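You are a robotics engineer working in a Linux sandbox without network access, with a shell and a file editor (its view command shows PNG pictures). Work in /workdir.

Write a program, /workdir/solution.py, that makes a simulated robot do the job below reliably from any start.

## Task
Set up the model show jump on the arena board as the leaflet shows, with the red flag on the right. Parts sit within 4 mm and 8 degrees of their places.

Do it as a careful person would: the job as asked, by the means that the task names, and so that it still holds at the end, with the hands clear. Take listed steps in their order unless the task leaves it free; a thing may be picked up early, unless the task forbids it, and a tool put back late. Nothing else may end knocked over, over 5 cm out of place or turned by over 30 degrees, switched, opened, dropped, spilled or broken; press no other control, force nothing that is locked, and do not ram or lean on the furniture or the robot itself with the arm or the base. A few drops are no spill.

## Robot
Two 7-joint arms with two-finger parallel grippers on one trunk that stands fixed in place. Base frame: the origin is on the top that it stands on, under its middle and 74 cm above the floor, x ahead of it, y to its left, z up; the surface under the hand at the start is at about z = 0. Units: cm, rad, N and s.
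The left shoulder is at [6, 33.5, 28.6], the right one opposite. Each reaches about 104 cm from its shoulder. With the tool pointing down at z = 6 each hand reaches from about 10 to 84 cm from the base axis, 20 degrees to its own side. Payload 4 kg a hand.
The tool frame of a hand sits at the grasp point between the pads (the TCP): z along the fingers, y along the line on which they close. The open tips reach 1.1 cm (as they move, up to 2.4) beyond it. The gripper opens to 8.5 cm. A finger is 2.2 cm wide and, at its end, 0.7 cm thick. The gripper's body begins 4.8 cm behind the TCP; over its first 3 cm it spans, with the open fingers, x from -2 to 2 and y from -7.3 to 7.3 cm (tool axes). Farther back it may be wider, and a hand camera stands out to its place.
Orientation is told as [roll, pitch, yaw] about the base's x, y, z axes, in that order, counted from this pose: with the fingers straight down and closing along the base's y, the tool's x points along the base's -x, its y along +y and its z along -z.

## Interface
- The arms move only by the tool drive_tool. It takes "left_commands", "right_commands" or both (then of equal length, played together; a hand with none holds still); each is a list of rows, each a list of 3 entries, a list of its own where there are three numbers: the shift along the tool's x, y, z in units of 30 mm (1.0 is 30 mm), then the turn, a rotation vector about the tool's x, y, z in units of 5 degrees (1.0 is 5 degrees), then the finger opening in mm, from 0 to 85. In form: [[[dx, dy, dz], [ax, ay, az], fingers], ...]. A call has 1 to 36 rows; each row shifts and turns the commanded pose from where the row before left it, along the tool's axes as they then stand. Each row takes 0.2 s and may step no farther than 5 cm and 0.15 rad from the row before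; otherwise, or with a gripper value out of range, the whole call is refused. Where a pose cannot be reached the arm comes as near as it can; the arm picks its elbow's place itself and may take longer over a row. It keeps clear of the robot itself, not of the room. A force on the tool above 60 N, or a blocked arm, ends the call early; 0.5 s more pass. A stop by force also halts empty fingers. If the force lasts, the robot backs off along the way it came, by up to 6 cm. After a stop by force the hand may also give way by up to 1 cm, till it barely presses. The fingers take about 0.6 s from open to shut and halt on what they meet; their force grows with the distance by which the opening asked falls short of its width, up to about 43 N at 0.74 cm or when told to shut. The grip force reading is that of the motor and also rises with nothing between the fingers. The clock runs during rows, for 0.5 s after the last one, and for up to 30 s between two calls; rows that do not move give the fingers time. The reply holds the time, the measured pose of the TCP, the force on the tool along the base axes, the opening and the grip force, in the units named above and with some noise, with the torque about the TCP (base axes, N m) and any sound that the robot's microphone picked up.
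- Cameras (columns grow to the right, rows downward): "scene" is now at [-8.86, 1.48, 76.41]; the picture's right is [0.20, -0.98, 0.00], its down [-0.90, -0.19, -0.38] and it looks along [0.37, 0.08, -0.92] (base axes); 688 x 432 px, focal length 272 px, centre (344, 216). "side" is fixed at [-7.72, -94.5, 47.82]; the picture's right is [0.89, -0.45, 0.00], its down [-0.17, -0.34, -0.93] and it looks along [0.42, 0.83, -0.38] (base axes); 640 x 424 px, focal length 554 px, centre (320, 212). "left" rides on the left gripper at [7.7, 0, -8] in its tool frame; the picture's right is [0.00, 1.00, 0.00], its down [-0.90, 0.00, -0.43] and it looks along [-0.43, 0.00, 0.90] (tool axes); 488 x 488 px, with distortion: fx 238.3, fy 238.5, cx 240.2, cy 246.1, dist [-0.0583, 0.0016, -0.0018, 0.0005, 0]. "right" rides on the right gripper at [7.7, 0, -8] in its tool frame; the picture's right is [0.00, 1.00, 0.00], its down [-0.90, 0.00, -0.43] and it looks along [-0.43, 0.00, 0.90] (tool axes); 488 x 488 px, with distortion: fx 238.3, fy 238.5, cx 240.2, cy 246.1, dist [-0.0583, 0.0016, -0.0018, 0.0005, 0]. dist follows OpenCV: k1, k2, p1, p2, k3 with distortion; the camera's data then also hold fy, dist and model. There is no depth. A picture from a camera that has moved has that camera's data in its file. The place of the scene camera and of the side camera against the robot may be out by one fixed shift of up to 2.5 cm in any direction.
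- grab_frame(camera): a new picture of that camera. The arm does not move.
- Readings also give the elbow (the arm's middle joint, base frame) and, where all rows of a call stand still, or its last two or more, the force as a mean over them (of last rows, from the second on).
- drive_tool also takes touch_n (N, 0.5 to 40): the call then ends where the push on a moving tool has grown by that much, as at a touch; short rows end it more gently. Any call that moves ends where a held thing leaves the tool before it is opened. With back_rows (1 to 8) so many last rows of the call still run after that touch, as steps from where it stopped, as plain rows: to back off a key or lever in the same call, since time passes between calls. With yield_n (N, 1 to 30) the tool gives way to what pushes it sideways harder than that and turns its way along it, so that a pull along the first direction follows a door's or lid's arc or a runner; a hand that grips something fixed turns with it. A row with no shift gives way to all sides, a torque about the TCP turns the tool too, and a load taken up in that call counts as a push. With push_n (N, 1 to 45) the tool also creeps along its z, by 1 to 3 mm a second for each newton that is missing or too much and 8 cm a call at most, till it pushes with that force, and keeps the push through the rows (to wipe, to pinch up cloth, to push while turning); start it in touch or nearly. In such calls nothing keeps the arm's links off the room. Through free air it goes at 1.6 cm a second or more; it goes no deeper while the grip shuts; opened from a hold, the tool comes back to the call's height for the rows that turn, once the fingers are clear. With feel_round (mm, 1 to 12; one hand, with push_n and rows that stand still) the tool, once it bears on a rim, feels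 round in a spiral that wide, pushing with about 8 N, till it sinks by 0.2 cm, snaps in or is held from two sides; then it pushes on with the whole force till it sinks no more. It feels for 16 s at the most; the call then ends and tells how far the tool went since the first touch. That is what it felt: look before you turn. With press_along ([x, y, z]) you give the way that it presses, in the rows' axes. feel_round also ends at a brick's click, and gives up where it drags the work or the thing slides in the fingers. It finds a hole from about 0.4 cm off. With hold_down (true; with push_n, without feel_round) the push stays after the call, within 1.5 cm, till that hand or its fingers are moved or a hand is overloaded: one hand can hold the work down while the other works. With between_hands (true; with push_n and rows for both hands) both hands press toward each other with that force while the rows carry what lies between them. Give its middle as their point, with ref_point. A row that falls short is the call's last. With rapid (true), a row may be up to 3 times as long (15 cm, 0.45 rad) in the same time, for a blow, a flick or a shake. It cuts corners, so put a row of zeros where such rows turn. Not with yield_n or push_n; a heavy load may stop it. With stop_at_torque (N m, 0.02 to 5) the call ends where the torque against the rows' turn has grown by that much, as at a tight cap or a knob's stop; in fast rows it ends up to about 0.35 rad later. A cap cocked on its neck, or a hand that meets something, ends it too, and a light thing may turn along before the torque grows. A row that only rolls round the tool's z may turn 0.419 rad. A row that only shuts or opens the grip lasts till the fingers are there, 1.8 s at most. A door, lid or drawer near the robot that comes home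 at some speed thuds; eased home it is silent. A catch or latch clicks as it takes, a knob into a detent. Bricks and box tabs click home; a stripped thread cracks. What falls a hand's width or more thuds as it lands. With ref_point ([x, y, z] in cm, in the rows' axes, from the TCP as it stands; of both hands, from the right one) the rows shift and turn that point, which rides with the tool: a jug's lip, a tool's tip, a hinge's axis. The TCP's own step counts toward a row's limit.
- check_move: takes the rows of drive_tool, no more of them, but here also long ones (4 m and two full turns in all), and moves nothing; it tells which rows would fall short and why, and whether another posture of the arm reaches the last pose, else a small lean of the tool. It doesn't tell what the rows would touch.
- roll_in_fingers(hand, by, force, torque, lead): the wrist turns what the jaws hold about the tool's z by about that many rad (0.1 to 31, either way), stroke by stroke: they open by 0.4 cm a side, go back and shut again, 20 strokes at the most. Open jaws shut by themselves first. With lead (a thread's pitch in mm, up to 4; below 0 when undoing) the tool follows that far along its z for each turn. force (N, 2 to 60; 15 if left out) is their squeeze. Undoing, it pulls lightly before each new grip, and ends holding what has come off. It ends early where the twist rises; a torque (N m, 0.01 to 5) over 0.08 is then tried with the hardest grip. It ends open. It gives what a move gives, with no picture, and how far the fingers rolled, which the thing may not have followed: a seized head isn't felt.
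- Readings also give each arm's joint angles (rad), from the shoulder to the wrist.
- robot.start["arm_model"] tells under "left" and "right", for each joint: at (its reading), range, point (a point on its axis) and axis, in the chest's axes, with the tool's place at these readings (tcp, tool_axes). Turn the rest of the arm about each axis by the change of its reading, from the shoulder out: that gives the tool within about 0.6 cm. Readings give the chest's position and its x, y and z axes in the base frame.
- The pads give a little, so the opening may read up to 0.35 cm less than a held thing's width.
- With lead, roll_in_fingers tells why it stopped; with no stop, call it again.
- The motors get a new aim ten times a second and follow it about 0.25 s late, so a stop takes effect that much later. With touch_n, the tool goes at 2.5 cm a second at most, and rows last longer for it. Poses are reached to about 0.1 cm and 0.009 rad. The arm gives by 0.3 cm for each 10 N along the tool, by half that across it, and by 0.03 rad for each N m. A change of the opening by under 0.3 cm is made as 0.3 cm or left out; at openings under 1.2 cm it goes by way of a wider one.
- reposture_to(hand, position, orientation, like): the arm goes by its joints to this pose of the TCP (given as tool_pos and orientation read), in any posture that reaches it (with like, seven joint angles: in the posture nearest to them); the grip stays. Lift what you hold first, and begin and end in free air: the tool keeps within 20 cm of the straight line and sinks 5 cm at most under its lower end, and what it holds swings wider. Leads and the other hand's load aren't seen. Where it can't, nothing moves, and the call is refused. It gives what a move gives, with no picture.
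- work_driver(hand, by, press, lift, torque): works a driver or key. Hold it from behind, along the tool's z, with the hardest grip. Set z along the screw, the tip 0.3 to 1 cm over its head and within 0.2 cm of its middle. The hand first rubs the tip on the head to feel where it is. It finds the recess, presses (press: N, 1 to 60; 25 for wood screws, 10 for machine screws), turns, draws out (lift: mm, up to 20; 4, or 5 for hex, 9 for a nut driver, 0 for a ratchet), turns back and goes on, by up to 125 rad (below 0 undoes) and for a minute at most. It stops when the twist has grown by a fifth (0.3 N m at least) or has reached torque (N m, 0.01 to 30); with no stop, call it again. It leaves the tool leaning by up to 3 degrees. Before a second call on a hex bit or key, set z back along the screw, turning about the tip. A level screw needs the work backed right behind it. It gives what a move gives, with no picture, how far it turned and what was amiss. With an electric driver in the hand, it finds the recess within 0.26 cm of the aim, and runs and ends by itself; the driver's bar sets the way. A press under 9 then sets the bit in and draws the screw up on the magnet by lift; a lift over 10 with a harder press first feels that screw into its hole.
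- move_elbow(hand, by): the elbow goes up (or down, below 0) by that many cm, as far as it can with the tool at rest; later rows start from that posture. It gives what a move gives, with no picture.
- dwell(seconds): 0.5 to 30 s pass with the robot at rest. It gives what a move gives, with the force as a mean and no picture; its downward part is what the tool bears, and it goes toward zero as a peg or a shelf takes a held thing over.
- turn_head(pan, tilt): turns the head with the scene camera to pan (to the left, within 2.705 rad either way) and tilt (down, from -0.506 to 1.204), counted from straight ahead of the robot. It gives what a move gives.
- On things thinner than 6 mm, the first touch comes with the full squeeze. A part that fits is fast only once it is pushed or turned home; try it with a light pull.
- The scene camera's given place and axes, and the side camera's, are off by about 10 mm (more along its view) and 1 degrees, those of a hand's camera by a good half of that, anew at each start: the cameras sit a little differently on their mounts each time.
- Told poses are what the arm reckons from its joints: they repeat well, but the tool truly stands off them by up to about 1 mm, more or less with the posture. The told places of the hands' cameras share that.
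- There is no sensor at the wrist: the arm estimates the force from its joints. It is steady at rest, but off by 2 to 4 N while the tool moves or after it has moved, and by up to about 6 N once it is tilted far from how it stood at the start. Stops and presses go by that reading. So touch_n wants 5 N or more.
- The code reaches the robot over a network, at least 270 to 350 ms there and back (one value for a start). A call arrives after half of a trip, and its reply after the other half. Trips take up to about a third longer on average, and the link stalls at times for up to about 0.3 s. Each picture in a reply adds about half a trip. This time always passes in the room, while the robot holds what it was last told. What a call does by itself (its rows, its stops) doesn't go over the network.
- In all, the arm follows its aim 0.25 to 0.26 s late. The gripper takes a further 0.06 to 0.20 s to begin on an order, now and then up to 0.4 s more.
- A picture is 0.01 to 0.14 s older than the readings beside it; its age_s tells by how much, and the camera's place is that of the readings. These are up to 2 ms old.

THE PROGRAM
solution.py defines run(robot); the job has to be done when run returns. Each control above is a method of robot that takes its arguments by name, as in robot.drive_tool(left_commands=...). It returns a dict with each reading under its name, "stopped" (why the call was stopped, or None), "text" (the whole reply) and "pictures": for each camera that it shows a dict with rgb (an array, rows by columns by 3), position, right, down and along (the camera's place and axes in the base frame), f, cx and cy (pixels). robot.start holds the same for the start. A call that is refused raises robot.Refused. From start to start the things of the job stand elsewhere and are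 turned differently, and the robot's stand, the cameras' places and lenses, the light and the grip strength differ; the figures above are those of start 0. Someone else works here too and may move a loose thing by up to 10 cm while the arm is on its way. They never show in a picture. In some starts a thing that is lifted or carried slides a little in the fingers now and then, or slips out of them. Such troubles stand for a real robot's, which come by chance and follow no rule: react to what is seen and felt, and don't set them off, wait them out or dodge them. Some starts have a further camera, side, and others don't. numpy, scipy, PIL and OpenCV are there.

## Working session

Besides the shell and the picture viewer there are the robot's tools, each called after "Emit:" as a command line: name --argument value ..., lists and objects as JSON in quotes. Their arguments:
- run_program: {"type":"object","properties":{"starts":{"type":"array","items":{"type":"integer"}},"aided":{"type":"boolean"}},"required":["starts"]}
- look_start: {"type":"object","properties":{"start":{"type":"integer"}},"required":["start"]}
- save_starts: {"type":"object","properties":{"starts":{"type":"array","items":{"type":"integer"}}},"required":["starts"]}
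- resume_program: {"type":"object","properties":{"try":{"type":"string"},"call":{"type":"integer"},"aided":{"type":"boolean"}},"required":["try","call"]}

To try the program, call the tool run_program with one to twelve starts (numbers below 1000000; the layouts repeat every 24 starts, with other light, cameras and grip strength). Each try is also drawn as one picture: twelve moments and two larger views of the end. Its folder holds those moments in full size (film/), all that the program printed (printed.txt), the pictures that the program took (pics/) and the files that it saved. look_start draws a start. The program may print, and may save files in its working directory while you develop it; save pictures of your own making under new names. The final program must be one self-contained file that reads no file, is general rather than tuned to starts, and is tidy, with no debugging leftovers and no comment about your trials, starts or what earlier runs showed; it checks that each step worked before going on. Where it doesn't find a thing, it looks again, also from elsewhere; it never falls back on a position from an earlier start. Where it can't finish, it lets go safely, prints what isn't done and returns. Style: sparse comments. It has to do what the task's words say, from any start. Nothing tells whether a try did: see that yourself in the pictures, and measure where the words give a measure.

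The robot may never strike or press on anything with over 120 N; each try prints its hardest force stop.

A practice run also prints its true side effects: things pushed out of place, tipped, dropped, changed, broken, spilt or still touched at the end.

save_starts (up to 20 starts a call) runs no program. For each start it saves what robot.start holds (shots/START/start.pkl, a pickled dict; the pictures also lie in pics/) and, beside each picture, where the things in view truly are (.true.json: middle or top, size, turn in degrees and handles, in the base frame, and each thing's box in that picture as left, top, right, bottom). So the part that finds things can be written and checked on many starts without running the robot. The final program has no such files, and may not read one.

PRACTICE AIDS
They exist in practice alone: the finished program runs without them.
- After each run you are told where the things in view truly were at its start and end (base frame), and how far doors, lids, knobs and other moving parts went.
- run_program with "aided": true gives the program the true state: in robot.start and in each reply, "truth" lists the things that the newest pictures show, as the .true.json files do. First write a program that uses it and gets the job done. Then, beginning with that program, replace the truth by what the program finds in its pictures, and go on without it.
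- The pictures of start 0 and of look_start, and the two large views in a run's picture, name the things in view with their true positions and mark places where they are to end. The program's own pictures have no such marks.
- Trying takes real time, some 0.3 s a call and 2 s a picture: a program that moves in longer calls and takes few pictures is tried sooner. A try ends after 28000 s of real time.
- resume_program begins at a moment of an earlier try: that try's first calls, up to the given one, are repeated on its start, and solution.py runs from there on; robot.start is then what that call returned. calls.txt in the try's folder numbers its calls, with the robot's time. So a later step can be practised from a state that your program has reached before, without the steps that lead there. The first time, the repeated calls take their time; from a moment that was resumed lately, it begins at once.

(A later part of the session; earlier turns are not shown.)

Emit:
run_program --starts '[1103,1200,1201,1205,1207,1209,1210,1211,1212,1217,1219,1221]' --aided true

```text
start 1103: the program ran to its end; ended at 822 s after 323 calls; force stops 0; side effects: none; picture: runs/036_start1103/film.png
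truly, at the start (base frame, cm): arena board middle [33.2, 14.1, 0.9], turned -141.0 degrees; short standard middle [65.7, 31.3, 6.6], turned -152.0 degrees; jump cup middle [11.6, -11.2, 0.8], turned -109.0 degrees; short standard middle [55.8, 26.0, 6.6], turned -152.0 degrees; jump cup middle [35.2, -5.4, 0.8], turned 173.0 degrees; red striped pole middle [48.2, 46.7, 1.8], turned -145.0 degrees; tall standard middle [70.6, 33.9, 8.6], turned -152.0 degrees; jump cup middle [8.8, 20.6, 0.8], turned 84.0 degrees; tall standard middle [60.7, 28.7, 8.6], turned -152.0 degrees; jump cup middle [19.3, -3.7, 0.8], turned -82.0 degrees; blue striped pole middle [51.0, 42.6, 1.8], turned -145.0 degrees; brick wall middle [-6.6, -16.0, 2.5], turned -102.0 degrees; flower planter middle [21.0, -12.3, 1.6], turned 174.0 degrees; white flag middle [31.4, -18.2, 3.0], turned 179.0 degrees; flower planter middle [10.2, -3.2, 1.6], turned 62.0 degrees; red flag middle [23.9, -28.4, 3.0], turned 42.0 degrees
truly, at the end (base frame, cm): arena board middle [33.2, 14.1, 0.9], turned -141.0 degrees; short standard middle [22.8, 5.6, 6.7], turned 40.0 degrees; jump cup middle [23.6, 6.2, 8.9], turned 40.0 degrees; short standard middle [43.7, 22.7, 6.7], turned 39.0 degrees; jump cup middle [46.8, 17.2, 11.9], turned -141.0 degrees; red striped pole middle [33.2, 14.1, 9.1], turned -141.0 degrees; tall standard middle [26.7, 0.8, 8.7], turned 39.0 degrees; jump cup middle [42.9, 22.0, 8.9], turned -141.0 degrees; tall standard middle [47.6, 17.9, 8.7], turned 39.0 degrees; jump cup middle [27.5, 1.4, 11.9], turned 39.0 degrees; blue striped pole middle [37.2, 9.3, 12.1], turned -141.0 degrees; brick wall middle [33.3, 14.1, 3.8], turned 39.0 degrees; flower planter middle [33.6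, 21.5, 2.9], turned 39.0 degrees; white flag middle [48.4, 18.4, 18.4], turned 39.0 degrees; flower planter middle [25.9, 15.3, 2.9], turned 39.0 degrees; red flag middle [26.0, 0.1, 18.4], turned -141.0 degrees
The jump is set up.
sim 821 s, real 872 s, 104 pictures

start 1200: the program ran to its end; ended at 873 s after 341 calls; force stops 0; side effects: none; picture: runs/036_start1200/film.png
truly, at the start (base frame, cm): arena board middle [25.2, -3.1, 0.9], turned 4.0 degrees; short standard middle [41.9, 28.1, 6.6], turned -87.0 degrees; jump cup middle [30.1, -35.9, 0.8], turned 102.0 degrees; short standard middle [42.5, 16.9, 6.6], turned -87.0 degrees; jump cup middle [36.2, -39.1, 0.8], turned -56.0 degrees; red striped pole middle [26.3, 26.0, 1.8], turned -115.0 degrees; tall standard middle [41.6, 33.7, 8.6], turned -87.0 degrees; jump cup middle [45.2, -40.3, 0.8], turned 32.0 degrees; tall standard middle [42.2, 22.5, 8.6], turned -87.0 degrees; jump cup middle [16.8, -21.6, 0.8], turned -74.0 degrees; blue striped pole middle [30.8, 23.9, 1.8], turned -115.0 degrees; brick wall middle [27.8, -25.0, 2.5], turned 140.0 degrees; flower planter middle [41.4, -23.2, 1.6], turned 23.0 degrees; white flag middle [42.3, -32.1, 3.0], turned -15.0 degrees; flower planter middle [54.6, -48.6, 1.6], turned -22.0 degrees; red flag middle [49.2, -27.9, 3.0], turned 11.0 degrees
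truly, at the end (base frame, cm): arena board middle [25.3, -3.2, 0.9], turned 3.0 degrees; short standard middle [11.9, -3.9, 6.7], turned -177.0 degrees; jump cup middle [12.9, -3.9, 8.9], turned 3.0 degrees; short standard middle [38.8, -2.4, 6.7], turned -87.0 degrees; jump cup middle [37.8, -2.4, 8.9], turned -177.0 degrees; red striped pole middle [25.3, -3.1, 9.1], turned -176.0 degrees; tall standard middle [11.5, 2.3, 8.7], turned -177.0 degrees; jump cup middle [37.4, 3.8, 11.9], turned -177.0 degrees; tall standard middle [38.5, 3.8, 8.7], turned -87.0 degrees; jump cup middle [12.6, 2.4, 11.9], turned 3.0 degrees; blue striped pole middle [25.0, 3.1, 12.1], turned -177.0 degrees; brick wall middle [25.3, -3.2, 3.8], turned -177.0 degrees; flower planter middle [30.6, -8.4, 2.9], turned 3.0 degrees; white flag middle [10.5, 2.3, 18.4], turned -177.0 degrees; flower planter middle [20.6, -8.9, 2.9], turned -177.0 degrees; red flag middle [39.5, 3.8, 18.4], turned 3.0 degrees
The jump is set up.
sim 872 s, real 922 s, 114 pictures

start 1201: the program ran to its end; ended at 901 s after 368 calls; force stops 0; side effects: none; picture: runs/036_start1201/film.png
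truly, at the start (base frame, cm): arena board middle [30.4, 22.2, 0.9], turned -87.0 degrees; short standard middle [38.8, 56.9, 6.6], turned -83.0 degrees; jump cup middle [56.7, -3.9, 0.8], turned 115.0 degrees; short standard middle [40.1, 45.8, 6.6], turned -83.0 degrees; jump cup middle [30.4, -1.2, 0.8], turned 109.0 degrees; red striped pole middle [24.0, 58.2, 1.8], turned -86.0 degrees; tall standard middle [38.1, 62.5, 8.6], turned -83.0 degrees; jump cup middle [48.4, 4.5, 0.8], turned -67.0 degrees; tall standard middle [39.5, 51.3, 8.6], turned -83.0 degrees; jump cup middle [34.8, -27.5, 0.8], turned -36.0 degrees; blue striped pole middle [29.0, 58.5, 1.8], turned -86.0 degrees; brick wall middle [5.8, 14.6, 2.5], turned -88.0 degrees; flower planter middle [51.6, -17.8, 1.6], turned 49.0 degrees; white flag middle [44.4, -6.3, 3.0], turned 48.0 degrees; flower planter middle [36.7, -8.2, 1.6], turned -33.0 degrees; red flag middle [40.7, -17.6, 3.0], turned -104.0 degrees
truly, at the end (base frame, cm): arena board middle [30.4, 22.2, 0.9], turned -87.0 degrees; short standard middle [29.7, 35.7, 6.7], turned -177.0 degrees; jump cup middle [35.9, 35.0, 11.9], turned -87.0 degrees; short standard middle [31.0, 8.8, 6.7], turned -87.0 degrees; jump cup middle [31.0, 9.8, 8.9], turned 93.0 degrees; red striped pole middle [30.3, 22.3, 9.1], turned 93.0 degrees; tall standard middle [37.2, 9.1, 8.7], turned -87.0 degrees; jump cup middle [37.2, 10.1, 11.9], turned 93.0 degrees; tall standard middle [35.8, 36.1, 8.7], turned -177.0 degrees; jump cup middle [29.7, 34.7, 8.9], turned -88.0 degrees; blue striped pole middle [36.6, 22.6, 12.1], turned 93.0 degrees; brick wall middle [30.4, 22.2, 3.8], turned -87.0 degrees; flower planter middle [24.6, 27.0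, 2.9], turned -87.0 degrees; white flag middle [35.8, 37.0, 18.4], turned 93.0 degrees; flower planter middle [25.1, 17.0, 2.9], turned 93.0 degrees; red flag middle [37.3, 8.1, 18.4], turned -87.0 degrees
The jump is set up.
sim 901 s, real 921 s, 121 pictures

start 1205: the program ran to its end; ended at 1038 s after 397 calls; force stops 0; side effects: none; picture: runs/036_start1205/film.png
truly, at the start (base frame, cm): arena board middle [32.7, 17.8, 0.9], turned -99.0 degrees; short standard middle [39.1, 55.0, 6.6], turned -65.0 degrees; jump cup middle [49.3, 0.4, 0.8], turned -105.0 degrees; short standard middle [43.9, 44.9, 6.6], turned -65.0 degrees; jump cup middle [47.9, 7.4, 0.8], turned -94.0 degrees; red striped pole middle [15.7, 49.3, 1.8], turned -71.0 degrees; tall standard middle [36.7, 60.1, 8.6], turned -65.0 degrees; jump cup middle [5.5, -8.8, 0.8], turned -126.0 degrees; tall standard middle [41.5, 49.9, 8.6], turned -65.0 degrees; jump cup middle [38.0, -25.9, 0.8], turned -113.0 degrees; blue striped pole middle [20.4, 51.0, 1.8], turned -71.0 degrees; brick wall middle [18.6, -8.0, 2.5], turned 147.0 degrees; flower planter middle [22.2, -26.6, 1.6], turned 158.0 degrees; white flag middle [61.7, -2.9, 3.0], turned -14.0 degrees; flower planter middle [30.8, -12.2, 1.6], turned -68.0 degrees; red flag middle [47.1, -16.8, 3.0], turned 93.0 degrees
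truly, at the end (base frame, cm): arena board middle [32.7, 17.9, 0.9], turned -101.0 degrees; short standard middle [30.1, 4.7, 6.7], turned 79.0 degrees; jump cup middle [36.4, 4.5, 11.9], turned 80.0 degrees; short standard middle [35.3, 31.2, 6.7], turned -101.0 degrees; jump cup middle [30.3, 5.7, 8.9], turned 79.0 degrees; red striped pole middle [32.7, 17.9, 9.1], turned -101.0 degrees; tall standard middle [36.2, 3.5, 8.7], turned 79.0 degrees; jump cup middle [41.2, 29.0, 11.9], turned -101.0 degrees; tall standard middle [41.4, 30.0, 8.7], turned -102.0 degrees; jump cup middle [35.2, 30.1, 8.9], turned -101.0 degrees; blue striped pole middle [38.8, 16.6, 12.1], turned -101.0 degrees; brick wall middle [32.7, 18.0, 3.8], turned 79.0 degrees; flower planter middle [28.3, 23.9, 2.9], turned 79.0 degrees; white flag middle [41.6, 30.9, 18.4], turned 78.0 degrees; flower planter middle [26.4, 14.1, 2.9], turned 79.0 degrees; red flag middle [36.1, 2.6, 18.4], turned -101.0 degrees
Trying again: the fingers missed the planter.
The jump is set up.
sim 1038 s, real 1046 s, 129 pictures

start 1207: the program ran to its end; ended at 955 s after 384 calls; force stops 0; side effects: none; picture: runs/036_start1207/film.png
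truly, at the start (base frame, cm): arena board middle [30.9, 12.3, 0.9], turned -95.0 degrees; short standard middle [40.9, 46.0, 6.6], turned -81.0 degrees; jump cup middle [12.0, 18.4, 0.8], turned 148.0 degrees; short standard middle [42.6, 34.9, 6.6], turned -81.0 degrees; jump cup middle [43.8, -15.1, 0.8], turned -92.0 degrees; red striped pole middle [21.5, 45.2, 1.8], turned -82.0 degrees; tall standard middle [40.1, 51.5, 8.6], turned -81.0 degrees; jump cup middle [49.2, -25.5, 0.8], turned -77.0 degrees; tall standard middle [41.7, 40.5, 8.6], turned -81.0 degrees; jump cup middle [21.6, -9.9, 0.8], turned -33.0 degrees; blue striped pole middle [26.4, 45.9, 1.8], turned -82.0 degrees; brick wall middle [24.7, -17.9, 2.5], turned 0.0 degrees; flower planter middle [25.8, -38.1, 1.6], turned 34.0 degrees; white flag middle [43.9, -9.0, 3.0], turned -40.0 degrees; flower planter middle [38.9, -22.0, 1.6], turned 80.0 degrees; red flag middle [51.2, -9.4, 3.0], turned -16.0 degrees
truly, at the end (base frame, cm): arena board middle [31.0, 12.3, 0.9], turned -95.0 degrees; short standard middle [29.8, -1.2, 6.7], turned 85.0 degrees; jump cup middle [32.0, 24.7, 8.9], turned -95.0 degrees; short standard middle [32.2, 25.7, 6.7], turned -95.0 degrees; jump cup middle [36.1, -0.7, 11.9], turned 85.0 degrees; red striped pole middle [31.0, 12.3, 9.1], turned 85.0 degrees; tall standard middle [35.9, -1.7, 8.7], turned -95.0 degrees; jump cup middle [38.3, 24.1, 11.9], turned -95.0 degrees; tall standard middle [38.3, 25.2, 8.7], turned -95.0 degrees; jump cup middle [29.8, -0.1, 8.9], turned 85.0 degrees; blue striped pole middle [37.2, 11.7, 12.1], turned -95.0 degrees; brick wall middle [31.0, 12.3, 3.8], turned -95.0 degrees; flower planter middle [26.0, 17.8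, 2.9], turned 85.0 degrees; white flag middle [38.5, 26.2, 18.4], turned 85.0 degrees; flower planter middle [25.0, 7.8, 2.9], turned 85.0 degrees; red flag middle [35.9, -2.7, 18.4], turned -96.0 degrees
Trying again: the planter slipped out of the fingers.
The jump is set up.
sim 955 s, real 995 s, 118 pictures

start 1209: the program ran to its end; ended at 875 s after 350 calls; force stops 0; side effects: none; picture: runs/036_start1209/film.png
truly, at the start (base frame, cm): arena board middle [25.0, -7.4, 0.9], turned -166.0 degrees; short standard middle [41.0, 28.1, 6.6], turned -97.0 degrees; jump cup middle [47.9, -23.2, 0.8], turned 147.0 degrees; short standard middle [39.7, 17.0, 6.6], turned -97.0 degrees; jump cup middle [26.3, -35.3, 0.8], turned 143.0 degrees; red striped pole middle [26.0, 27.6, 1.8], turned -108.0 degrees; tall standard middle [41.6, 33.7, 8.6], turned -97.0 degrees; jump cup middle [54.0, -48.5, 0.8], turned -47.0 degrees; tall standard middle [40.4, 22.6, 8.6], turned -97.0 degrees; jump cup middle [21.4, -43.0, 0.8], turned 32.0 degrees; blue striped pole middle [30.8, 26.0, 1.8], turned -108.0 degrees; brick wall middle [24.9, -52.9, 2.5], turned 8.0 degrees; flower planter middle [30.4, -25.5, 1.6], turned -129.0 degrees; white flag middle [44.6, -30.0, 3.0], turned 16.0 degrees; flower planter middle [34.3, -38.9, 1.6], turned -2.0 degrees; red flag middle [43.7, -44.2, 3.0], turned 121.0 degrees
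truly, at the end (base frame, cm): arena board middle [25.1, -7.4, 0.9], turned -166.0 degrees; short standard middle [12.0, -10.7, 6.7], turned -166.0 degrees; jump cup middle [38.7, -10.3, 11.9], turned -166.0 degrees; short standard middle [38.2, -4.0, 6.7], turned -76.0 degrees; jump cup middle [13.0, -10.5, 8.9], turned 14.0 degrees; red striped pole middle [25.2, -7.3, 9.1], turned -165.0 degrees; tall standard middle [39.7, -10.0, 8.7], turned -76.0 degrees; jump cup middle [37.2, -4.2, 8.9], turned -166.0 degrees; tall standard middle [13.5, -16.7, 8.7], turned -165.0 degrees; jump cup middle [14.5, -16.4, 11.9], turned 15.0 degrees; blue striped pole middle [26.6, -13.3, 12.1], turned -166.0 degrees; brick wall middle [25.0, -7.3, 3.8], turned -166.0 degrees; flower planter middle [18.9, -3.3, 2.9], turned 14.0 degrees; white flag middle [40.6, -9.8, 18.4], turned 15.0 degrees; flower planter middle [28.5, -0.8, 2.9], turned 15.0 degrees; red flag middle [12.6, -16.9, 18.4], turned -166.0 degrees
Trying again: the fingers missed the cup.
The jump is set up.
sim 875 s, real 895 s, 106 pictures

start 1210: the program ran to its end; ended at 835 s after 329 calls; force stops 0; side effects: none; picture: runs/036_start1210/film.png
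truly, at the start (base frame, cm): arena board middle [32.8, 23.0, 0.9], turned -92.0 degrees; short standard middle [47.7, 48.0, 6.6], turned -90.0 degrees; jump cup middle [40.5, -21.8, 0.8], turned -160.0 degrees; short standard middle [47.6, 36.8, 6.6], turned -90.0 degrees; jump cup middle [37.9, -1.6, 0.8], turned -121.0 degrees; red striped pole middle [23.8, 54.9, 1.8], turned -57.0 degrees; tall standard middle [47.7, 53.6, 8.6], turned -90.0 degrees; jump cup middle [38.3, -28.0, 0.8], turned 58.0 degrees; tall standard middle [47.6, 42.4, 8.6], turned -90.0 degrees; jump cup middle [17.7, -14.5, 0.8], turned 42.0 degrees; blue striped pole middle [28.0, 57.6, 1.8], turned -57.0 degrees; brick wall middle [11.8, -11.2, 2.5], turned 89.0 degrees; flower planter middle [28.4, -4.0, 1.6], turned 69.0 degrees; white flag middle [35.0, -10.0, 3.0], turned 45.0 degrees; flower planter middle [12.1, 12.0, 1.6], turned -160.0 degrees; red flag middle [46.7, -1.9, 3.0], turned 36.0 degrees
truly, at the end (base frame, cm): arena board middle [32.8, 22.9, 0.9], turned -92.0 degrees; short standard middle [32.3, 9.4, 6.7], turned 88.0 degrees; jump cup middle [39.5, 35.0, 11.9], turned -92.0 degrees; short standard middle [33.4, 36.4, 6.7], turned 88.0 degrees; jump cup middle [32.4, 10.4, 8.9], turned 88.0 degrees; red striped pole middle [32.8, 22.8, 9.1], turned 88.0 degrees; tall standard middle [38.5, 9.1, 8.7], turned -92.0 degrees; jump cup middle [33.3, 35.3, 8.9], turned -92.0 degrees; tall standard middle [39.5, 36.1, 8.7], turned 88.0 degrees; jump cup middle [38.5, 10.2, 11.9], turned 88.0 degrees; blue striped pole middle [39.0, 22.6, 12.1], turned 88.0 degrees; brick wall middle [32.9, 22.9, 3.8], turned 88.0 degrees; flower planter middle [27.5, 28.1,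 2.9], turned -92.0 degrees; white flag middle [39.6, 37.0, 18.4], turned 88.0 degrees; flower planter middle [27.2, 18.1, 2.9], turned -92.0 degrees; red flag middle [38.4, 8.2, 18.4], turned -92.0 degrees
The jump is set up.
sim 835 s, real 872 s, 112 pictures

start 1211: the program ran to its end; ended at 792 s after 309 calls; force stops 0; side effects: none; picture: runs/036_start1211/film.png
truly, at the start (base frame, cm): arena board middle [32.1, 11.3, 0.9], turned 9.0 degrees; short standard middle [44.7, 46.8, 6.6], turned -101.0 degrees; jump cup middle [25.2, -6.7, 0.8], turned 164.0 degrees; short standard middle [42.6, 35.8, 6.6], turned -101.0 degrees; jump cup middle [43.1, -27.4, 0.8], turned -50.0 degrees; red striped pole middle [22.2, 42.0, 1.8], turned -78.0 degrees; tall standard middle [45.8, 52.3, 8.6], turned -101.0 degrees; jump cup middle [31.5, -10.6, 0.8], turned 25.0 degrees; tall standard middle [43.7, 41.3, 8.6], turned -101.0 degrees; jump cup middle [39.4, -5.0, 0.8], turned 30.0 degrees; blue striped pole middle [27.1, 43.0, 1.8], turned -78.0 degrees; brick wall middle [20.7, -25.9, 2.5], turned -100.0 degrees; flower planter middle [27.9, -20.6, 1.6], turned -122.0 degrees; white flag middle [48.6, -14.7, 3.0], turned 123.0 degrees; flower planter middle [39.0, -16.4, 1.6], turned 176.0 degrees; red flag middle [41.5, -11.2, 3.0], turned 35.0 degrees
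truly, at the end (base frame, cm): arena board middle [32.1, 11.4, 0.9], turned 9.0 degrees; short standard middle [18.8, 9.4, 6.7], turned 98.0 degrees; jump cup middle [19.8, 9.6, 8.9], turned 9.0 degrees; short standard middle [45.5, 13.4, 6.7], turned -81.0 degrees; jump cup middle [18.9, 15.7, 11.9], turned 8.0 degrees; red striped pole middle [32.1, 11.5, 9.1], turned -171.0 degrees; tall standard middle [17.9, 15.5, 8.7], turned 98.0 degrees; jump cup middle [43.5, 19.4, 11.9], turned -174.0 degrees; tall standard middle [44.6, 19.5, 8.7], turned -82.0 degrees; jump cup middle [44.5, 13.3, 8.9], turned -172.0 degrees; blue striped pole middle [31.1, 17.6, 12.1], turned -171.0 degrees; brick wall middle [32.1, 11.4, 3.8], turned 9.0 degrees; flower planter middle [28.0, 5.3, 2.9], turned -171.0 degrees; white flag middle [16.9, 15.4, 18.4], turned -172.0 degrees; flower planter middle [37.9, 6.7, 2.9], turned -171.0 degrees; red flag middle [45.6, 19.7, 18.4], turned 8.0 degrees
The jump is set up.
sim 792 s, real 856 s, 104 pictures

start 1212: the program ran to its end; ended at 847 s after 338 calls; force stops 0; side effects: none; picture: runs/036_start1212/film.png
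truly, at the start (base frame, cm): arena board middle [31.0, 2.0, 0.9], turned -90.0 degrees; short standard middle [48.4, 32.3, 6.6], turned -83.0 degrees; jump cup middle [21.6, -20.3, 0.8], turned -85.0 degrees; short standard middle [49.8, 21.2, 6.6], turned -83.0 degrees; jump cup middle [44.1, -2.7, 0.8], turned 10.0 degrees; red striped pole middle [29.6, 39.3, 1.8], turned -106.0 degrees; tall standard middle [47.8, 37.9, 8.6], turned -83.0 degrees; jump cup middle [29.7, -21.5, 0.8], turned 15.0 degrees; tall standard middle [49.1, 26.8, 8.6], turned -83.0 degrees; jump cup middle [48.4, -15.1, 0.8], turned -2.0 degrees; blue striped pole middle [34.4, 38.0, 1.8], turned -106.0 degrees; brick wall middle [20.4, -40.7, 2.5], turned -97.0 degrees; flower planter middle [47.2, 5.2, 1.6], turned 92.0 degrees; white flag middle [54.3, -27.6, 3.0], turned -41.0 degrees; flower planter middle [8.7, -4.7, 1.6], turned -128.0 degrees; red flag middle [48.4, -37.8, 3.0], turned 10.0 degrees
truly, at the end (base frame, cm): arena board middle [31.0, 2.0, 0.9], turned -90.0 degrees; short standard middle [30.9, -11.5, 6.7], turned -90.0 degrees; jump cup middle [30.9, -10.5, 8.9], turned 90.0 degrees; short standard middle [31.0, 15.5, 6.7], turned 0.0 degrees; jump cup middle [37.2, 14.4, 11.9], turned -90.0 degrees; red striped pole middle [30.9, 2.0, 9.1], turned -90.0 degrees; tall standard middle [37.1, -11.6, 8.7], turned -90.0 degrees; jump cup middle [31.0, 14.5, 8.9], turned -90.0 degrees; tall standard middle [37.2, 15.5, 8.7], turned 0.0 degrees; jump cup middle [37.2, -10.5, 11.9], turned 90.0 degrees; blue striped pole middle [37.2, 2.0, 12.1], turned 90.0 degrees; brick wall middle [31.0, 2.0, 3.8], turned -90.0 degrees; flower planter middle [25.5, 7.0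, 2.9], turned 90.0 degrees; white flag middle [37.2, 16.5, 18.4], turned 90.0 degrees; flower planter middle [25.4, -3.0, 2.9], turned 90.0 degrees; red flag middle [37.2, -12.5, 18.4], turned -90.0 degrees
The jump is set up.
sim 847 s, real 874 s, 104 pictures

start 1217: the program ran to its end; ended at 833 s after 331 calls; force stops 0; side effects: none; picture: runs/036_start1217/film.png
truly, at the start (base frame, cm): arena board middle [29.2, 18.1, 0.9], turned -92.0 degrees; short standard middle [38.4, 51.2, 6.6], turned -87.0 degrees; jump cup middle [46.2, 21.4, 0.8], turned -127.0 degrees; short standard middle [39.0, 40.0, 6.6], turned -87.0 degrees; jump cup middle [12.3, 4.9, 0.8], turned -14.0 degrees; red striped pole middle [19.4, 52.1, 1.8], turned -80.0 degrees; tall standard middle [38.1, 56.8, 8.6], turned -87.0 degrees; jump cup middle [46.8, 7.5, 0.8], turned 137.0 degrees; tall standard middle [38.7, 45.6, 8.6], turned -87.0 degrees; jump cup middle [32.0, -5.8, 0.8], turned -75.0 degrees; blue striped pole middle [24.3, 53.0, 1.8], turned -80.0 degrees; brick wall middle [23.0, -16.7, 2.5], turned -84.0 degrees; flower planter middle [32.1, -17.5, 1.6], turned -7.0 degrees; white flag middle [47.1, -8.9, 3.0], turned 75.0 degrees; flower planter middle [13.5, -12.3, 1.6], turned 112.0 degrees; red flag middle [39.8, -17.3, 3.0], turned 139.0 degrees
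truly, at the end (base frame, cm): arena board middle [29.4, 18.0, 0.9], turned -93.0 degrees; short standard middle [30.2, 31.5, 6.7], turned 87.0 degrees; jump cup middle [36.3, 30.1, 11.9], turned -93.0 degrees; short standard middle [28.7, 4.5, 6.7], turned -93.0 degrees; jump cup middle [30.1, 30.4, 8.9], turned -93.0 degrees; red striped pole middle [29.5, 18.0, 9.1], turned 87.0 degrees; tall standard middle [34.9, 4.2, 8.7], turned 87.0 degrees; jump cup middle [35.0, 5.2, 11.9], turned 87.0 degrees; tall standard middle [36.4, 31.1, 8.7], turned -93.0 degrees; jump cup middle [28.8, 5.5, 8.9], turned 87.0 degrees; blue striped pole middle [35.7, 17.6, 12.1], turned -93.0 degrees; brick wall middle [29.4, 18.0, 3.8], turned -93.0 degrees; flower planter middle [24.2, 23.2, 2.9], turned 87.0 degrees; white flag middle [36.4, 32.1, 18.4], turned 87.0 degrees; flower planter middle [23.7, 13.2, 2.9], turned -93.0 degrees; red flag middle [34.9, 3.2, 18.4], turned -93.0 degrees
The jump is set up.
sim 833 s, real 897 s, 109 pictures

start 1219: the program ran to its end; ended at 894 s after 360 calls; force stops 0; side effects: none; picture: runs/036_start1219/film.png
truly, at the start (base frame, cm): arena board middle [25.2, 15.6, 0.9], turned 94.0 degrees; short standard middle [34.9, 49.9, 6.6], turned -75.0 degrees; jump cup middle [9.4, -13.3, 0.8], turned 130.0 degrees; short standard middle [37.8, 39.1, 6.6], turned -75.0 degrees; jump cup middle [42.9, 20.6, 0.8], turned 98.0 degrees; red striped pole middle [21.5, 53.6, 1.8], turned -88.0 degrees; tall standard middle [33.4, 55.3, 8.6], turned -75.0 degrees; jump cup middle [23.4, -29.8, 0.8], turned 142.0 degrees; tall standard middle [36.3, 44.5, 8.6], turned -75.0 degrees; jump cup middle [24.0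, -7.4, 0.8], turned -158.0 degrees; blue striped pole middle [26.5, 53.8, 1.8], turned -88.0 degrees; brick wall middle [35.4, -17.7, 2.5], turned 36.0 degrees; flower planter middle [43.0, 4.3, 1.6], turned 78.0 degrees; white flag middle [35.4, -4.5, 3.0], turned -5.0 degrees; flower planter middle [3.2, 10.4, 1.6], turned 111.0 degrees; red flag middle [41.6, -4.4, 3.0], turned 124.0 degrees
truly, at the end (base frame, cm): arena board middle [25.2, 15.6, 0.9], turned 94.0 degrees; short standard middle [24.3, 29.1, 6.7], turned -86.0 degrees; jump cup middle [26.0, 3.2, 8.9], turned 92.0 degrees; short standard middle [26.1, 2.2, 6.7], turned -88.0 degrees; jump cup middle [24.4, 28.1, 8.9], turned -86.0 degrees; red striped pole middle [25.2, 15.6, 9.1], turned 94.0 degrees; tall standard middle [18.1, 28.7, 8.7], turned 4.0 degrees; jump cup middle [18.2, 27.6, 11.9], turned -86.0 degrees; tall standard middle [19.8, 1.8, 8.7], turned -177.0 degrees; jump cup middle [19.8, 2.9, 11.9], turned 94.0 degrees; blue striped pole middle [19.0, 15.3, 12.1], turned 93.0 degrees; brick wall middle [38.1, -18.0, 2.5], turned 135.0 degrees; flower planter middle [31.0, 11.0, 2.9], turned -86.0 degrees; white flag middle [19.9, 1.0, 18.4], turned -86.0 degrees; flower planter middle [30.4, 21.0, 2.9], turned -86.0 degrees; red flag middle [18.0, 29.7, 18.4], turned 94.0 degrees
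Trying again: the wall wasn't made out in the fingers.
The jump is set up.
sim 894 s, real 925 s, 111 pictures

start 1221: the program ran to its end; ended at 787 s after 312 calls; force stops 0; side effects: none; picture: runs/036_start1221/film.png
truly, at the start (base frame, cm): arena board middle [29.1, -1.6, 0.9], turned -90.0 degrees; short standard middle [44.0, 32.2, 6.6], turned -85.0 degrees; jump cup middle [42.2, 2.2, 0.8], turned 69.0 degrees; short standard middle [45.1, 21.1, 6.6], turned -85.0 degrees; jump cup middle [37.7, -31.1, 0.8], turned -106.0 degrees; red striped pole middle [25.4, 34.7, 1.8], turned -81.0 degrees; tall standard middle [43.5, 37.8, 8.6], turned -85.0 degrees; jump cup middle [48.0, -32.0, 0.8], turned 65.0 degrees; tall standard middle [44.6, 26.6, 8.6], turned -85.0 degrees; jump cup middle [16.2, -26.2, 0.8], turned 109.0 degrees; blue striped pole middle [30.4, 35.4, 1.8], turned -81.0 degrees; brick wall middle [26.4, -30.1, 2.5], turned 66.0 degrees; flower planter middle [49.3, -10.3, 1.6], turned -47.0 degrees; white flag middle [44.0, -25.9, 3.0], turned -39.0 degrees; flower planter middle [32.7, -44.4, 1.6], turned 81.0 degrees; red flag middle [60.2, -35.2, 3.0], turned 40.0 degrees
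truly, at the end (base frame, cm): arena board middle [29.1, -1.6, 0.9], turned -90.0 degrees; short standard middle [29.2, -15.1, 6.7], turned -90.0 degrees; jump cup middle [35.2, 10.8, 11.9], turned -89.0 degrees; short standard middle [29.0, 11.9, 6.7], turned -179.0 degrees; jump cup middle [35.4, -14.1, 11.9], turned 91.0 degrees; red striped pole middle [29.1, -1.5, 9.1], turned 91.0 degrees; tall standard middle [35.4, -15.1, 8.7], turned -89.0 degrees; jump cup middle [29.2, -14.1, 8.9], turned 90.0 degrees; tall standard middle [35.2, 11.9, 8.7], turned -89.0 degrees; jump cup middle [29.0, 10.8, 8.9], turned -89.0 degrees; blue striped pole middle [35.3, -1.6, 12.1], turned 90.0 degrees; brick wall middle [29.2, -1.6, 3.8], turned -90.0 degrees; flower planter middle [23.6, -6.6, 2.9], turned -90.0 degrees; white flag middle [35.2, 12.9, 18.4], turned 91.0 degrees; flower planter middle [23.6, 3.4, 2.9], turned -89.0 degrees; red flag middle [35.5, -16.1, 18.4], turned -90.0 degrees
The jump is set up.
sim 786 s, real 820 s, 101 pictures
```

```bash
cd /workdir && ls runs | cut -c1-3 | uniq -c | tail -8; python sm.py 036 2>&1 | cut -c1-220 | tail -40; grep -v "drive\|repos\|PIC\|observe" runs/036_start1219/log.txt | cut -c1-200 | head -70
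```

```text
      1 025
      1 026
      1 027
     12 028
     12 029
      5 030
     12 031
     12 036
313/787s white flag l w2.09 t0> 0.0 g0.56/152 [-0.02 0.04] | low 0.70 
    331/833s The jump is set up.
    331/833s sim 833 s, real 897 s, 109 pictures
== 036_start1219
40/132s wall r w2.2 t0> -0.3 looks10 g0.45/241 | low 0.37 
    49/154s Trying again: the wall wasn't made out in the fingers.
66/198s planter r w6.0 t0> -0.0 g0.54/237 [0.08 0.06] | low 0.62 
83/236s planter r w6.0 t12> 1.0 g0.85/239 [0.01 0.03] | low 0.74 
109/295s short standard l w1.4 t0> -0.3 [0.07 0.09] | low 1.00 
136/368s short standard l w1.4 t12> 1.4 looks6 g0.93/190 [1.11 0.07] [0.04 0.04] | low 0.74 
157/413s tall standard l w1.4 t0> -0.2 g0.96/170 [0.11 0.07] | low 0.75 
174/455s tall standard l w1.4 t24> 0.9 g0.91/167 [0.02 0.04] | low 0.72 
191/494s cup l w4.29 t0> -0.5 g0.68/207 [-0.10 0.06] | low 0.55 
212/542s cup l w4.29 t0> -0.4 g0.61/166 [0.04 0.08] | low 0.60 
229/581s cup l w4.29 t12> 0.4 g0.62/183 [-0.07 0.07] | low 0.74 
246/627s cup l w2.18 t37> 2.1 g0.67/174 [-0.03 0.11] | low 0.67 
267/677s red pole l w1.2 t0> 0.9 g0.92/237 [0.16 0.11] | low 0.62 
285/721s blue pole l w1.2 t0> 0.5 g0.93/240 [0.10 0.09] | low 0.68 
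314/788s red flag r w2.09 t12> 0.7 g0.92/174 [-0.04 0.09] | low 0.77 
331/828s white flag r w2.09 t0> -0.5 g0.83/167 [0.00 0.08] | low 0.57 
    360/894s The jump is set up.
    360/894s sim 894 s, real 925 s, 111 pictures
== 036_start1221
33/112s wall l w2.2 t0> 0.5 looks10 g0.73/161 [0.09 0.10] | low 0.76 
53/155s planter l w6.0 t0> -0.1 g0.86/241 [0.03 0.09] | low 0.67 
72/200s planter r w6.0 t0> -0.2 g0.60/248 [0.15 0.10] | low 0.62 
91/250s short standard l w1.4 t0> -0.5 [0.06 0.08] | low 0.66 
108/287s short standard l w1.4 t0> -0.2 [0.08 0.03] | low 0.97 
125/326s tall standard l w1.4 t0> -0.5 g0.84/167 [0.02 0.02] | low 0.86 
142/361s tall standard l w1.4 t0> 0.1 g0.83/184 [-0.02 0.07] | low 0.82 
159/400s cup l w4.29 t0> -0.5 g0.70/168 [0.02 0.05] | low 0.39 
178/451s cup r w4.29 t0> -0.5 g0.71/160 [0.00 0.09] | low 0.71 
195/494s cup r w4.29 t0> -0.3 g0.63/161 [-0.07 0.12] | low 0.69 
215/550s cup l w4.29 t12> 0.6 g0.71/168 [0.01 0.11] | low 0.53 
235/609s red pole r w1.2 t12> 1.4 g0.96/244 [0.09 0.09] | low 0.74 
252/650s blue pole r w1.2 t12> 1.5 g0.97/240 [0.13 0.02] | low 0.70 MOVED 0.25 1.9
270/692s red flag r w2.09 t0> -0.3 g0.89/168 [0.12 0.06] | low 0.84 
294/742s white flag r w2.09 t0> -0.2 g0.86/172 [0.03 0.06] | low 0.72 MOVED 0.30 0.3
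    312/786s The jump is set up.
    312/786s sim 786 s, real 820 s, 101 pictures
1/0s find_board [26.12 16.74  1.02] y93.8 t0.6 (0.6s)
6/25s find_board [25.68 16.14  0.36] y93.6 t0.3 (0.6s)
8/30s find_board [24.94 16.27  0.42] y93.6 t0.2 (0.7s)
10/38s find_board [25.65 15.23  0.38] y93.6 t0.1 (0.6s)
12/42s find_board None (0.6s)
14/46s find_board [24.63 15.41  0.39] y93.7 t0.1 (0.6s)
14/46s fit_mount (array([-0.357, -0.513,  0.112]), array([ 0.198, -0.03 ,  0.003]), '[25.21 15.69  0.  ] y93.6 t0.0') (0.3s)
17/59s find_board [25.39 15.77 -0.47] y93.8 t0.3 (0.7s)
19/64s find_board [25.06 15.84 -0.39] y93.8 t0.4 (0.6s)
26/81s find_board [25.25 15.43 -0.35] y93.8 t0.6 (0.6s)
28/86s find_board [24.92 15.55 -0.52] y93.8 t0.6 (0.7s)
28/86s fit_mount (array([ 0.398, -0.282, -0.398]), array([-0.613, -0.27 , -0.151]), '[25.16 15.66  0.  ] y93.8 t0.0') (0.3s)
38/107s find_board [26.12 16.74  1.02] y93.8 t0.6 (0.8s)
38/107s fit_mount (array([0.864, 0.758, 0.33 ]), array([-0.592, -0.173,  0.061]), '[25.16 15.66  0.  ] y93.8 t0.0') (0.1s)
38/107s choose ('wall', '[ 35.42 -17.71   0.  ] y35.9 t0.2', 'right', 'w', 2.2, '[ 35.41 -17.7    4.9 ] y35.9 t0.2', 'the wall', 'cost 0.6') (0.3s)
40/132s choose ('wall', '[ 35.47 -17.73   0.  ] y36.0 t0.2', 'right', 'w', 2.2, '[ 35.46 -17.72   4.9 ] y36.0 t0.2', 'the wall', 'cost -0.3') (0.2s)
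44/142s grip fit 0.45 moved [-0.04  0.02  0.01] [ 0.  -0.  -0.1]
44/142s likeness 241 (0.0s)
47/151s see_load ('score 0.39', 'moved', [0.03, -0.02, 0.02], [-0.0, 0.0, 0.1]) (0.5s)
47/151s see_board [25.19 15.66 -0.02] y93.8 t0.0 (0.1s)
47/151s sight_slot ('[25.18 15.7   6.04] y93.7 t0.2', 'off', [0.02, 0.01, 3.48]) (0.7s)
49/154s see_load ('score 0.37', 'moved', [0.02, -0.01, -0.02], [-0.0, 0.1, 0.1]) (0.5s)
49/154s Trying again: the wall wasn't made out in the fingers.
55/168s see_load ('score 0.41', 'moved', [0.01, 0.02, 0.04], [0.0, -0.4, 0.0]) (0.6s)
62/188s see_board [25.13 15.63 -0.02] y93.9 t0.0 (0.2s)
62/188s see_slot ('the wall', True) (0.0s)
64/192s see_board [25.18 15.67  0.  ] y93.8 t0.0 (0.2s)
64/192s see_slot ('the wall', True) (0.0s)
64/192s choose ('planter', '[43.06  4.4   0.  ] y-102.3 t0.0', 'right', 'w', 6.0, '[43.06  4.4   2.68] y-12.3 t0.0', 'the left planter', 'cost 0.7') (0.3s)
66/198s choose ('planter', '[43.01  4.26  0.  ] y-102.3 t0.0', 'right', 'w', 6.0, '[43.01  4.26  2.68] y-12.3 t0.0', 'the left planter', 'cost -0.0') (0.2s)
70/207s grip fit 0.54 moved [-0.04  0.03 -0.04] [-0. -0.  0.]
70/207s likeness 237 (0.0s)
73/218s see_load ('score 0.70', 'moved', [-0.04, -0.08, 0.0], [-0.0, 0.2, 0.0]) (0.3s)
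73/218s see_board [25.17 15.66 -0.03] y93.8 t0.0 (0.1s)
73/218s sight_slot ('[30.99 11.08  3.9 ] y-176.2 t0.1', 'off', [0.0, -0.06, 3.51]) (0.4s)
75/221s see_load ('score 0.62', 'moved', [-0.07, 0.04, -0.03], [-0.0, -0.1, 0.0]) (0.3s)
75/221s see_board [25.17 15.66 -0.02] y93.9 t0.0 (0.1s)
75/221s sight_slot ('[30.92 11.04  3.89] y-176.1 t0.1', 'off', [0.03, 0.05, 1.33]) (0.4s)
77/226s see_load ('score 0.63', 'moved', [0.04, 0.01, 0.02], [0.0, -0.1, 0.0]) (0.3s)
77/226s see_board [25.14 15.66 -0.01] y93.9 t0.0 (0.1s)
77/226s sight_slot ('[30.94 11.03  3.92] y-176.1 t0.1', 'off', [0.06, -0.01, 0.07]) (0.3s)
77/226s standing_off above 0.08 beside 0.06 (0.0s)
81/232s see_board [25.19 15.65 -0.04] y93.9 t0.1 (0.1s)
81/232s see_slot ('the left planter', True) (0.1s)
81/232s choose ('planter', '[ 3.24 10.37  0.  ] y-68.6 t0.1', 'right', 'w', 6.0, '[ 3.58 10.5   3.  ] y-158.6 t12.0', 'the right planter', 'cost 1.8') (0.3s)
83/236s choose ('planter', '[ 3.25 10.38  0.  ] y-68.4 t0.0', 'right', 'w', 6.0, '[ 3.59 10.52  2.99] y-158.4 t12.0', 'the right planter', 'cost 1.0') (0.2s)
87/244s grip fit 0.85 moved [-0.05 -0.01 -0.03] [-0.  -0.3 -0. ]
87/244s likeness 239 (0.0s)
90/256s see_load ('score 0.74', 'moved', [-0.06, 0.11, 0.01], [0.1, -0.2, -0.1]) (0.3s)
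90/256s see_board [25.2  15.58  0.02] y93.8 t0.1 (0.1s)
90/256s sight_slot ('[30.11 21.01  4.24] y3.8 t12.5', 'off', [0.03, -0.01, 3.46]) (0.4s)
92/259s see_load ('score 0.77', 'moved', [0.1, -0.07, -0.02], [0.0, 0.3, 0.0]) (0.3s)
92/259s see_board [25.19 15.55  0.04] y93.8 t0.1 (0.1s)
92/259s sight_slot ('[30.02 20.91  4.22] y3.7 t12.2', 'off', [0.12, 0.03, 1.34]) (0.4s)
94/264s see_load ('score 0.78', 'moved', [0.01, 0.05, 0.0], [0.0, 0.0, -0.0]) (0.3s)
94/264s see_board [25.2  15.54  0.06] y93.8 t0.0 (0.1s)
94/264s sight_slot ('[30.02 20.96  4.23] y3.7 t12.2', 'off', [-0.03, 0.0, -0.02]) (0.4s)
94/264s standing_off above 0.01 beside 0.03 (0.0s)
98/270s see_board [25.16 15.58 -0.01] y93.9 t0.1 (0.1s)
98/270s see_slot ('the right planter', True) (0.1s)
98/270s choose ('short standard', '[37.83 39.17  0.41] y105.8 t0.2', 'left', 'w', 1.4, '[37.81 39.15 12.02] y105.8 t0.1', 'the left short standard', 'cost 0.8') (0.3s)
109/295s choose ('short standard', '[37.88 39.16  0.4 ] y103.4 t0.1', 'left', 'w', 1.4, '[37.87 39.14 12.02] y103.4 t0.1', 'the left short standard', 'cost -0.3') (0.3s)
116/313s see_load ('score 1.00', 'moved', [-0.02, 0.1, -0.12], [-0.0, 0.2, 0.0]) (0.4s)
116/313s see_board [25.3  15.69  0.03] y93.6 t0.1 (0.1s)
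116/313s sight_slot ('[26.06  2.22 12.1 ] y93.6 t0.3', 'off', [-0.01, -0.13, 4.13]) (0.5s)
118/316s see_load ('score 1.00', 'moved', [0.08, -0.03, 0.0], [0.0, -0.0, 0.0]) (0.4s)
118/316s see_board [25.29 15.7   0.03] y93.6 t0.1 (0.1s)
118/316s sight_slot ('[26.08  2.16 12.1 ] y93.6 t0.3', 'off', [0.04, 0.01, 2.03]) (0.5s)
120/322s see_load ('score 1.00', 'moved', [-0.06, -0.0, -0.05], [-0.0, -0.4, -0.0]) (0.3s)
120/322s see_board [25.26 15.69  0.  ] y93.7 t0.0 (0.1s)
```

```bash
cd /workdir && cat src/dev_hook.py; sed -n 80,140p src/40_kinds.py
```

```text
# ---- development only: records every picture with the program's state, and logs the calls
import pickle, sys, time, traceback
np.set_printoptions(precision=3, suppress=True, linewidth=200)
LOG, SNAP = open('log.txt', 'w'), open('snaps.pkl', 'wb')
STATE = SimpleNamespace(job=None, clock=0.0, calls=0, pics=0, reply=None)
MAX_CLOCK = 2600
def note(*a):
    print('%d/%.0fs' % (STATE.calls, STATE.clock), *a, file=LOG, flush=True)
def brief(T):
    return '%s y%.1f t%.1f' % (T[:3, 3].round(2), np.degrees(heading(T)), np.degrees(np.arccos(min(1, abs(T[2, 2])))))
def snapshot(job):
    w = job.world
    return dict(board=w.board, house=w.house, leaflet=w.leaflet, stands=[(s.c, s.R, s.h) for s in w.stands], unseen=w.unseen,
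                loose=[(t.kind.name, t.T, t.error, t.doubt) for t in w.loose], leads=[t.lead for t in w.loose], rough=[t.rough for t in w.loose], filled=[s.name for s in w.slots if s.filled],
                fallen=[k.name for k in w.fallen], scene_mount=job.scene_mount, margin=job.margin, busy=job.busy and job.busy.name,
                arms={a.name: dict(tool=a.tool, aim=a.aim, q=a.q, width=a.width, opening=a.opening, mount=a.mount, hold=a.hold,
                                   load=a.load and a.load.kind.name) for a in job.arms})
class Recorder:
    def __init__(s, robot):
        s.robot, s.start, s.Refused = robot, robot.start, robot.Refused
    def __getattr__(s, name):
        def call(**kw):
            try:
                r = getattr(s.robot, name)(**kw)
            except s.Refused as e:
                note(name, 'REFUSED', e); raise
            if r.get('clock', 0) > MAX_CLOCK: raise SystemExit('dev cap')
            STATE.calls += 1; STATE.clock = r.get('clock', STATE.clock)
            where = [f.name for f in traceback.extract_stack()[-9:-1] if f.name not in ('call', 'drive', 'look', 'wrapped', 'run', 'build', 'plain_run')]
            if name == 'grab_frame':
                pic = dict(r['pictures'][kw['camera']]); pic['rgb'] = cv2.imencode('.png', pic['rgb'])[1]
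                pickle.dump(dict(snapshot(STATE.job), where=where, cam=kw['camera'], pic=pic, truth=r.get('truth'), call=STATE.calls), SNAP); SNAP.flush()
                note('PIC', STATE.pics, kw['camera'], '>'.join(where[-3:])); STATE.pics += 1
            elif name != 'turn_head':
                h = kw.get('hand') or ('left' if 'left_commands' in kw else 'right')
                T = pose(r[h + '_tool_pos'], Rotation.from_euler('xyz', r[h + '_orientation']).as_matrix() @ DOWN)
                a = STATE.job.arms[h == 'right']
                extra = r['text'] if 'feel_round' in kw or (r['stopped'] and 'as much as was asked' not in r['stopped']) or 'short' in r['text'] or 'sound' in r['text'] else ''
                note('   ', name[:5], h[0], '>'.join(where[-2:]), len(kw.get(h + '_commands', [])), brief(T), 'err', (T - a.aim)[:3, 3].round(2), '%.2f' % np.degrees(angle(T, a.aim)),
                     'w', r[h + '_grip_width'], 'F', r[h + '_contact_force'], 'q', np.round(r[h + '_joint angles'], 1), 'TOUCH' if r['stopped'] else '', ' | '.join(l for l in extra.split('\n') if not l.startswith(('left_', 'right_', 'chest', 'head', 'clock')))[:700])
            return r
        return call
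def logged(owner, name, tell):
    f = owner[name] if isinstance(owner, dict) else getattr(owner, name)
    def wrapped(*a, **k):
        t = time.process_time(); r = f(*a, **k)
        note(name, tell(r, *a), '(%.1fs)' % (time.process_time() - t)); return r
    owner.__setitem__(name, wrapped) if isinstance(owner, dict) else setattr(owner, name, wrapped)
logged(Job, 'drag_clear', lambda r, j, t: (r, t.kind.name, brief(t.T)))
logged(Job, 'choose', lambda p, *a: p and (p.thing.kind.name, brief(p.thing.T), p.arm.name, 'w', p.grasp.width, brief(p.grasp.tool), getattr(p.goal, 'name', 'STAGE'), 'cost %.1f' % p.cost))
logged(World, 'observe', lambda r, w, v: ('lack', [k.name for k in w.lacking()], [(t.kind.name, brief(t.T), float(round(t.error, 2)), 'DOUBT' if t.doubt else float(round(t.lead, 2))) for t in w.loose if t.view is v or t.doubt]))
logged(World, 'see_board', lambda T, *a: None if T is None else brief(T))
logged(World, 'see_slot', lambda r, w, v, b, s: (s.name, r))
logged(Job, 'standing_off', lambda r, *a: 'above %.2f beside %.2f' % r)
logged(Job, 'sight_slot', lambda T, j, p: (brief(T), 'off', (place(p.arm.tool @ p.arm.hold, (0, 0, 0)) - place(T @ p.arm.hold, (0, 0, 0))).round(2).tolist()))
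logged(globals(), 'see_load', lambda r, v, arm, *a: ('score %.2f' % r[1], 'moved', (r[0] - arm.hold)[:3, 3].round(2).tolist(), np.degrees(rotvec(r[0][:3, :3] @ arm.hold[:3, :3].T)).round(1).tolist()))
logged(globals(), 'fit_mount', lambda r, *a: (r[0][:3, 3], np.degrees(rotvec(r[0][:3, :3])), brief(r[1])))
logged(globals(), 'find_board', lambda T, *a: None if T is None else brief(T))
logged(globals(), 'triangulate', lambda r, views, k, *a: (k.name, brief(r[0]), 'up %.2f' % r[0][2, 2], np.round(r[1].astype(float), 2).tolist(), 'lead %.2f' % r[2]))
logged(globals(), 'likeness', lambda r, *a: len(r.points))
plain_fit_hold = fit_hold
def fit_hold(view, arm, hold, shapes, blocks):
    r = plain_fit_hold(view, arm, hold, shapes, blocks)
    if len(shapes) == 1: note('grip fit %.2f' % r[1], 'moved', (r[0] - hold)[:3, 3].round(2), np.degrees(rotvec(r[0][:3, :3] @ hold[:3, :3].T)).round(1))
    return r
plain_init, plain_run, plain_print = Job.__init__, run, print
def init(self, robot):
    STATE.job = self; plain_init(self, robot)
Job.__init__ = init
def print(*a, **k):
    if not k: plain_print('%d/%.0fs' % (STATE.calls, STATE.clock), *a, file=LOG, flush=True)
    plain_print(*a, **k)
def run(robot):
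    t = time.time()
    pickle.dump({k: v for k, v in robot.start.items() if k != 'pictures'}, SNAP)
    plain_run(Recorder(robot))
    print('sim %.0f s, real %.0f s, %d pictures' % (STATE.clock, time.time() - t, STATE.pics))
    shape = Shape(sheet, 1.0, box(1, 1, 0.1).at(pose(sheet.c[0], sheet.R[0])), place(upright, outline(42.3, (0, 30.3), 0)))
    return Kind('leaflet', shape, [('white', sheet)], 10.0, bulk=sheet + box(42.3, (0, 17), (0, 0.5)))


def make_wall():
    solid = box(18, 2.2, (0, 5))
    grips = [grip((x, 0, 3.4), Y, 2.2, 0.9, 0.12 * abs(x)) for x in (0, 3, -3, 6, -6)]
    grips += [grip((x, 0, 2.5), Z, 5.0, 0.8, 1 + 0.1 * abs(x)) for x in (0, 4, -4, 7, -7)]
    shape = Shape(solid, 0.4, lines=outline(18, 2.2, 4.8))
    return Kind('wall', shape, [('red', solid), ('white', box(19, 3, (4.7, 6)))], 0.75,
                [('white', (0, 0, 5)), ('red', (0, 0, 2.5))], UPRIGHT + ON_FACE[:1] + ON_END[:1] + OVERTURNED,
                grips, QUARTERS[::2])


def make_planter():
    solid = box(6.04, 2.22, (0, 2.1))
    grips = [grip((0, 0, 1.3), X, 6.0, 0.5)] + [grip((x, 0, 1.3), Y, 2.2, 0.5, 0.3 + 0.5 * abs(x)) for x in (0, 2, -2)]
    return Kind('planter', Shape(solid, 0.25), [('green', solid), ('other', box(5.6, 1.8, (1.9, 3.1)))], 0.6,
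                [('green', (0, 0, 1.3))], UPRIGHT + ON_FACE[:1] + ON_END[:1] + OVERTURNED,
                grips, QUARTERS[::2], bulk=solid + box(5.6, 1.8, (2, 3.1)))


def make_standard(size, colour):
    shoulder, top = SHOULDER[size], POST_TOP[size]
    solid = box(2, 2, (0, shoulder - 0.03)) + box(1.4, 1.4, (shoulder - 0.5, top - 0.2))
    panel = np.array([(1, -0.55, 2.35), (1, 0.55, 2.35), (1, 0.55, shoulder - 1.03), (1, -0.55, shoulder - 1.03)])
    lines = np.vstack([place(T, np.stack([panel, np.roll(panel, -1, 0)], 1)) for T in QUARTERS])
    panels = join([box(2.1, 1.1, (2.35, shoulder - 1)).at(T) for T in QUARTERS[:2]])
    shown = box(2, 2, (1.2, shoulder)) + box(1.4, 1.4, (shoulder - 0.5, top - 0.1))
    grips = [grip((0, 0, top - 1.9), axis, 1.4, 1.1) for axis in (X, Y)]
    grips += [grip((0, 0, z), axis, 2.0, 0.7, cost) for axis in (X, Y) for z, cost in ((shoulder - 1.6, 1.0), (1.5, 2.5))]
    return Kind(size + ' standard', Shape(solid, 0.25, lines=lines), [('white', shown), (colour, panels)], 0.66,
                [(colour, (0, 0, shoulder / 2 + 0.7))], UPRIGHT + ON_FACE[:1], grips, QUARTERS, [RACK_FLOOR],
                bulk=solid + box(1.2, 1.2, (top - 1, top)))


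def make_cup():
    sleeve = [box((0.775, 1.09), 2.18, (0, 1.6)).at(T) for T in QUARTERS]
    cradle = [box((1, 3.2), (s * 0.7, s * 0.93), (0, 1.35)) for s in (1, -1)] + [box((1, 3.2), 1.86, (0, 0.3))]
    bulk = box(2.18, 2.18, (0, 1.6)) + box((1, 3.2), 1.86, (0, 1.35))
    return Kind('cup', Shape(join(sleeve + cradle), 0.2), [('black', bulk)], 0.45, [('black', (1.0, 0, 0.8))],
                UPRIGHT + ON_FACE + ON_END + OVERTURNED,
                [grip((1.055, 0, 0.8), X, 4.29, 0.55), grip((0, 0, 0.8), Y, 2.18, 0.55, 0.2), grip((0, 0, 0.8), Z, 1.6, 0.55, 2)],
                bulk=bulk, hollows=[box(1.7, 1.7, (0.02, 1.58)), box((1, 3.18), 1.5, (0.2, 1.33))])


def make_pole(colour):
    core = box(24.5, 0.84, 0.84)
    rings = [[(x, 0.6 * np.cos(a), 0.6 * np.sin(a)), (x, 0.6 * np.cos(a + 0.4), 0.6 * np.sin(a + 0.4))]
             for x in np.arange(8) * 3.5 - 12.25 for a in np.arange(0, 6.2, 0.4)]
    stripes = join([box(3.5, 2, 2).at(flat(x, 0)) for x in (-7, 0, 7)])
    round_ = drum(0.56, 24.5).at(pose(R=ON_END[0]))
    shape = Shape(round_, 0.4, box(1, 0.1, 0.1), rings, [((-12.25, 0, 0), (12.25, 0, 0), 0.6)])
    grips = [grip((x, 0, 0), Y, 1.2, 0.75, 0.3 * abs(x)) for x in (0, 2.5, -2.5, 5, -5, 8, -8, 11.3, -11.3)]
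    return Kind(colour + ' pole', shape, [(colour, core), ('white', stripes)], 0.7,
                [(colour, (3.5, 0, 0)), (colour, (10.5, 0, 0))], UPRIGHT, grips, QUARTERS[::2], [CRADLE_FLOOR],
                bulk=box(24.5, 1.2, 1.2))


def make_flag(colour):
    cap = box(2.08, 2.08, (0, 1.69))
```

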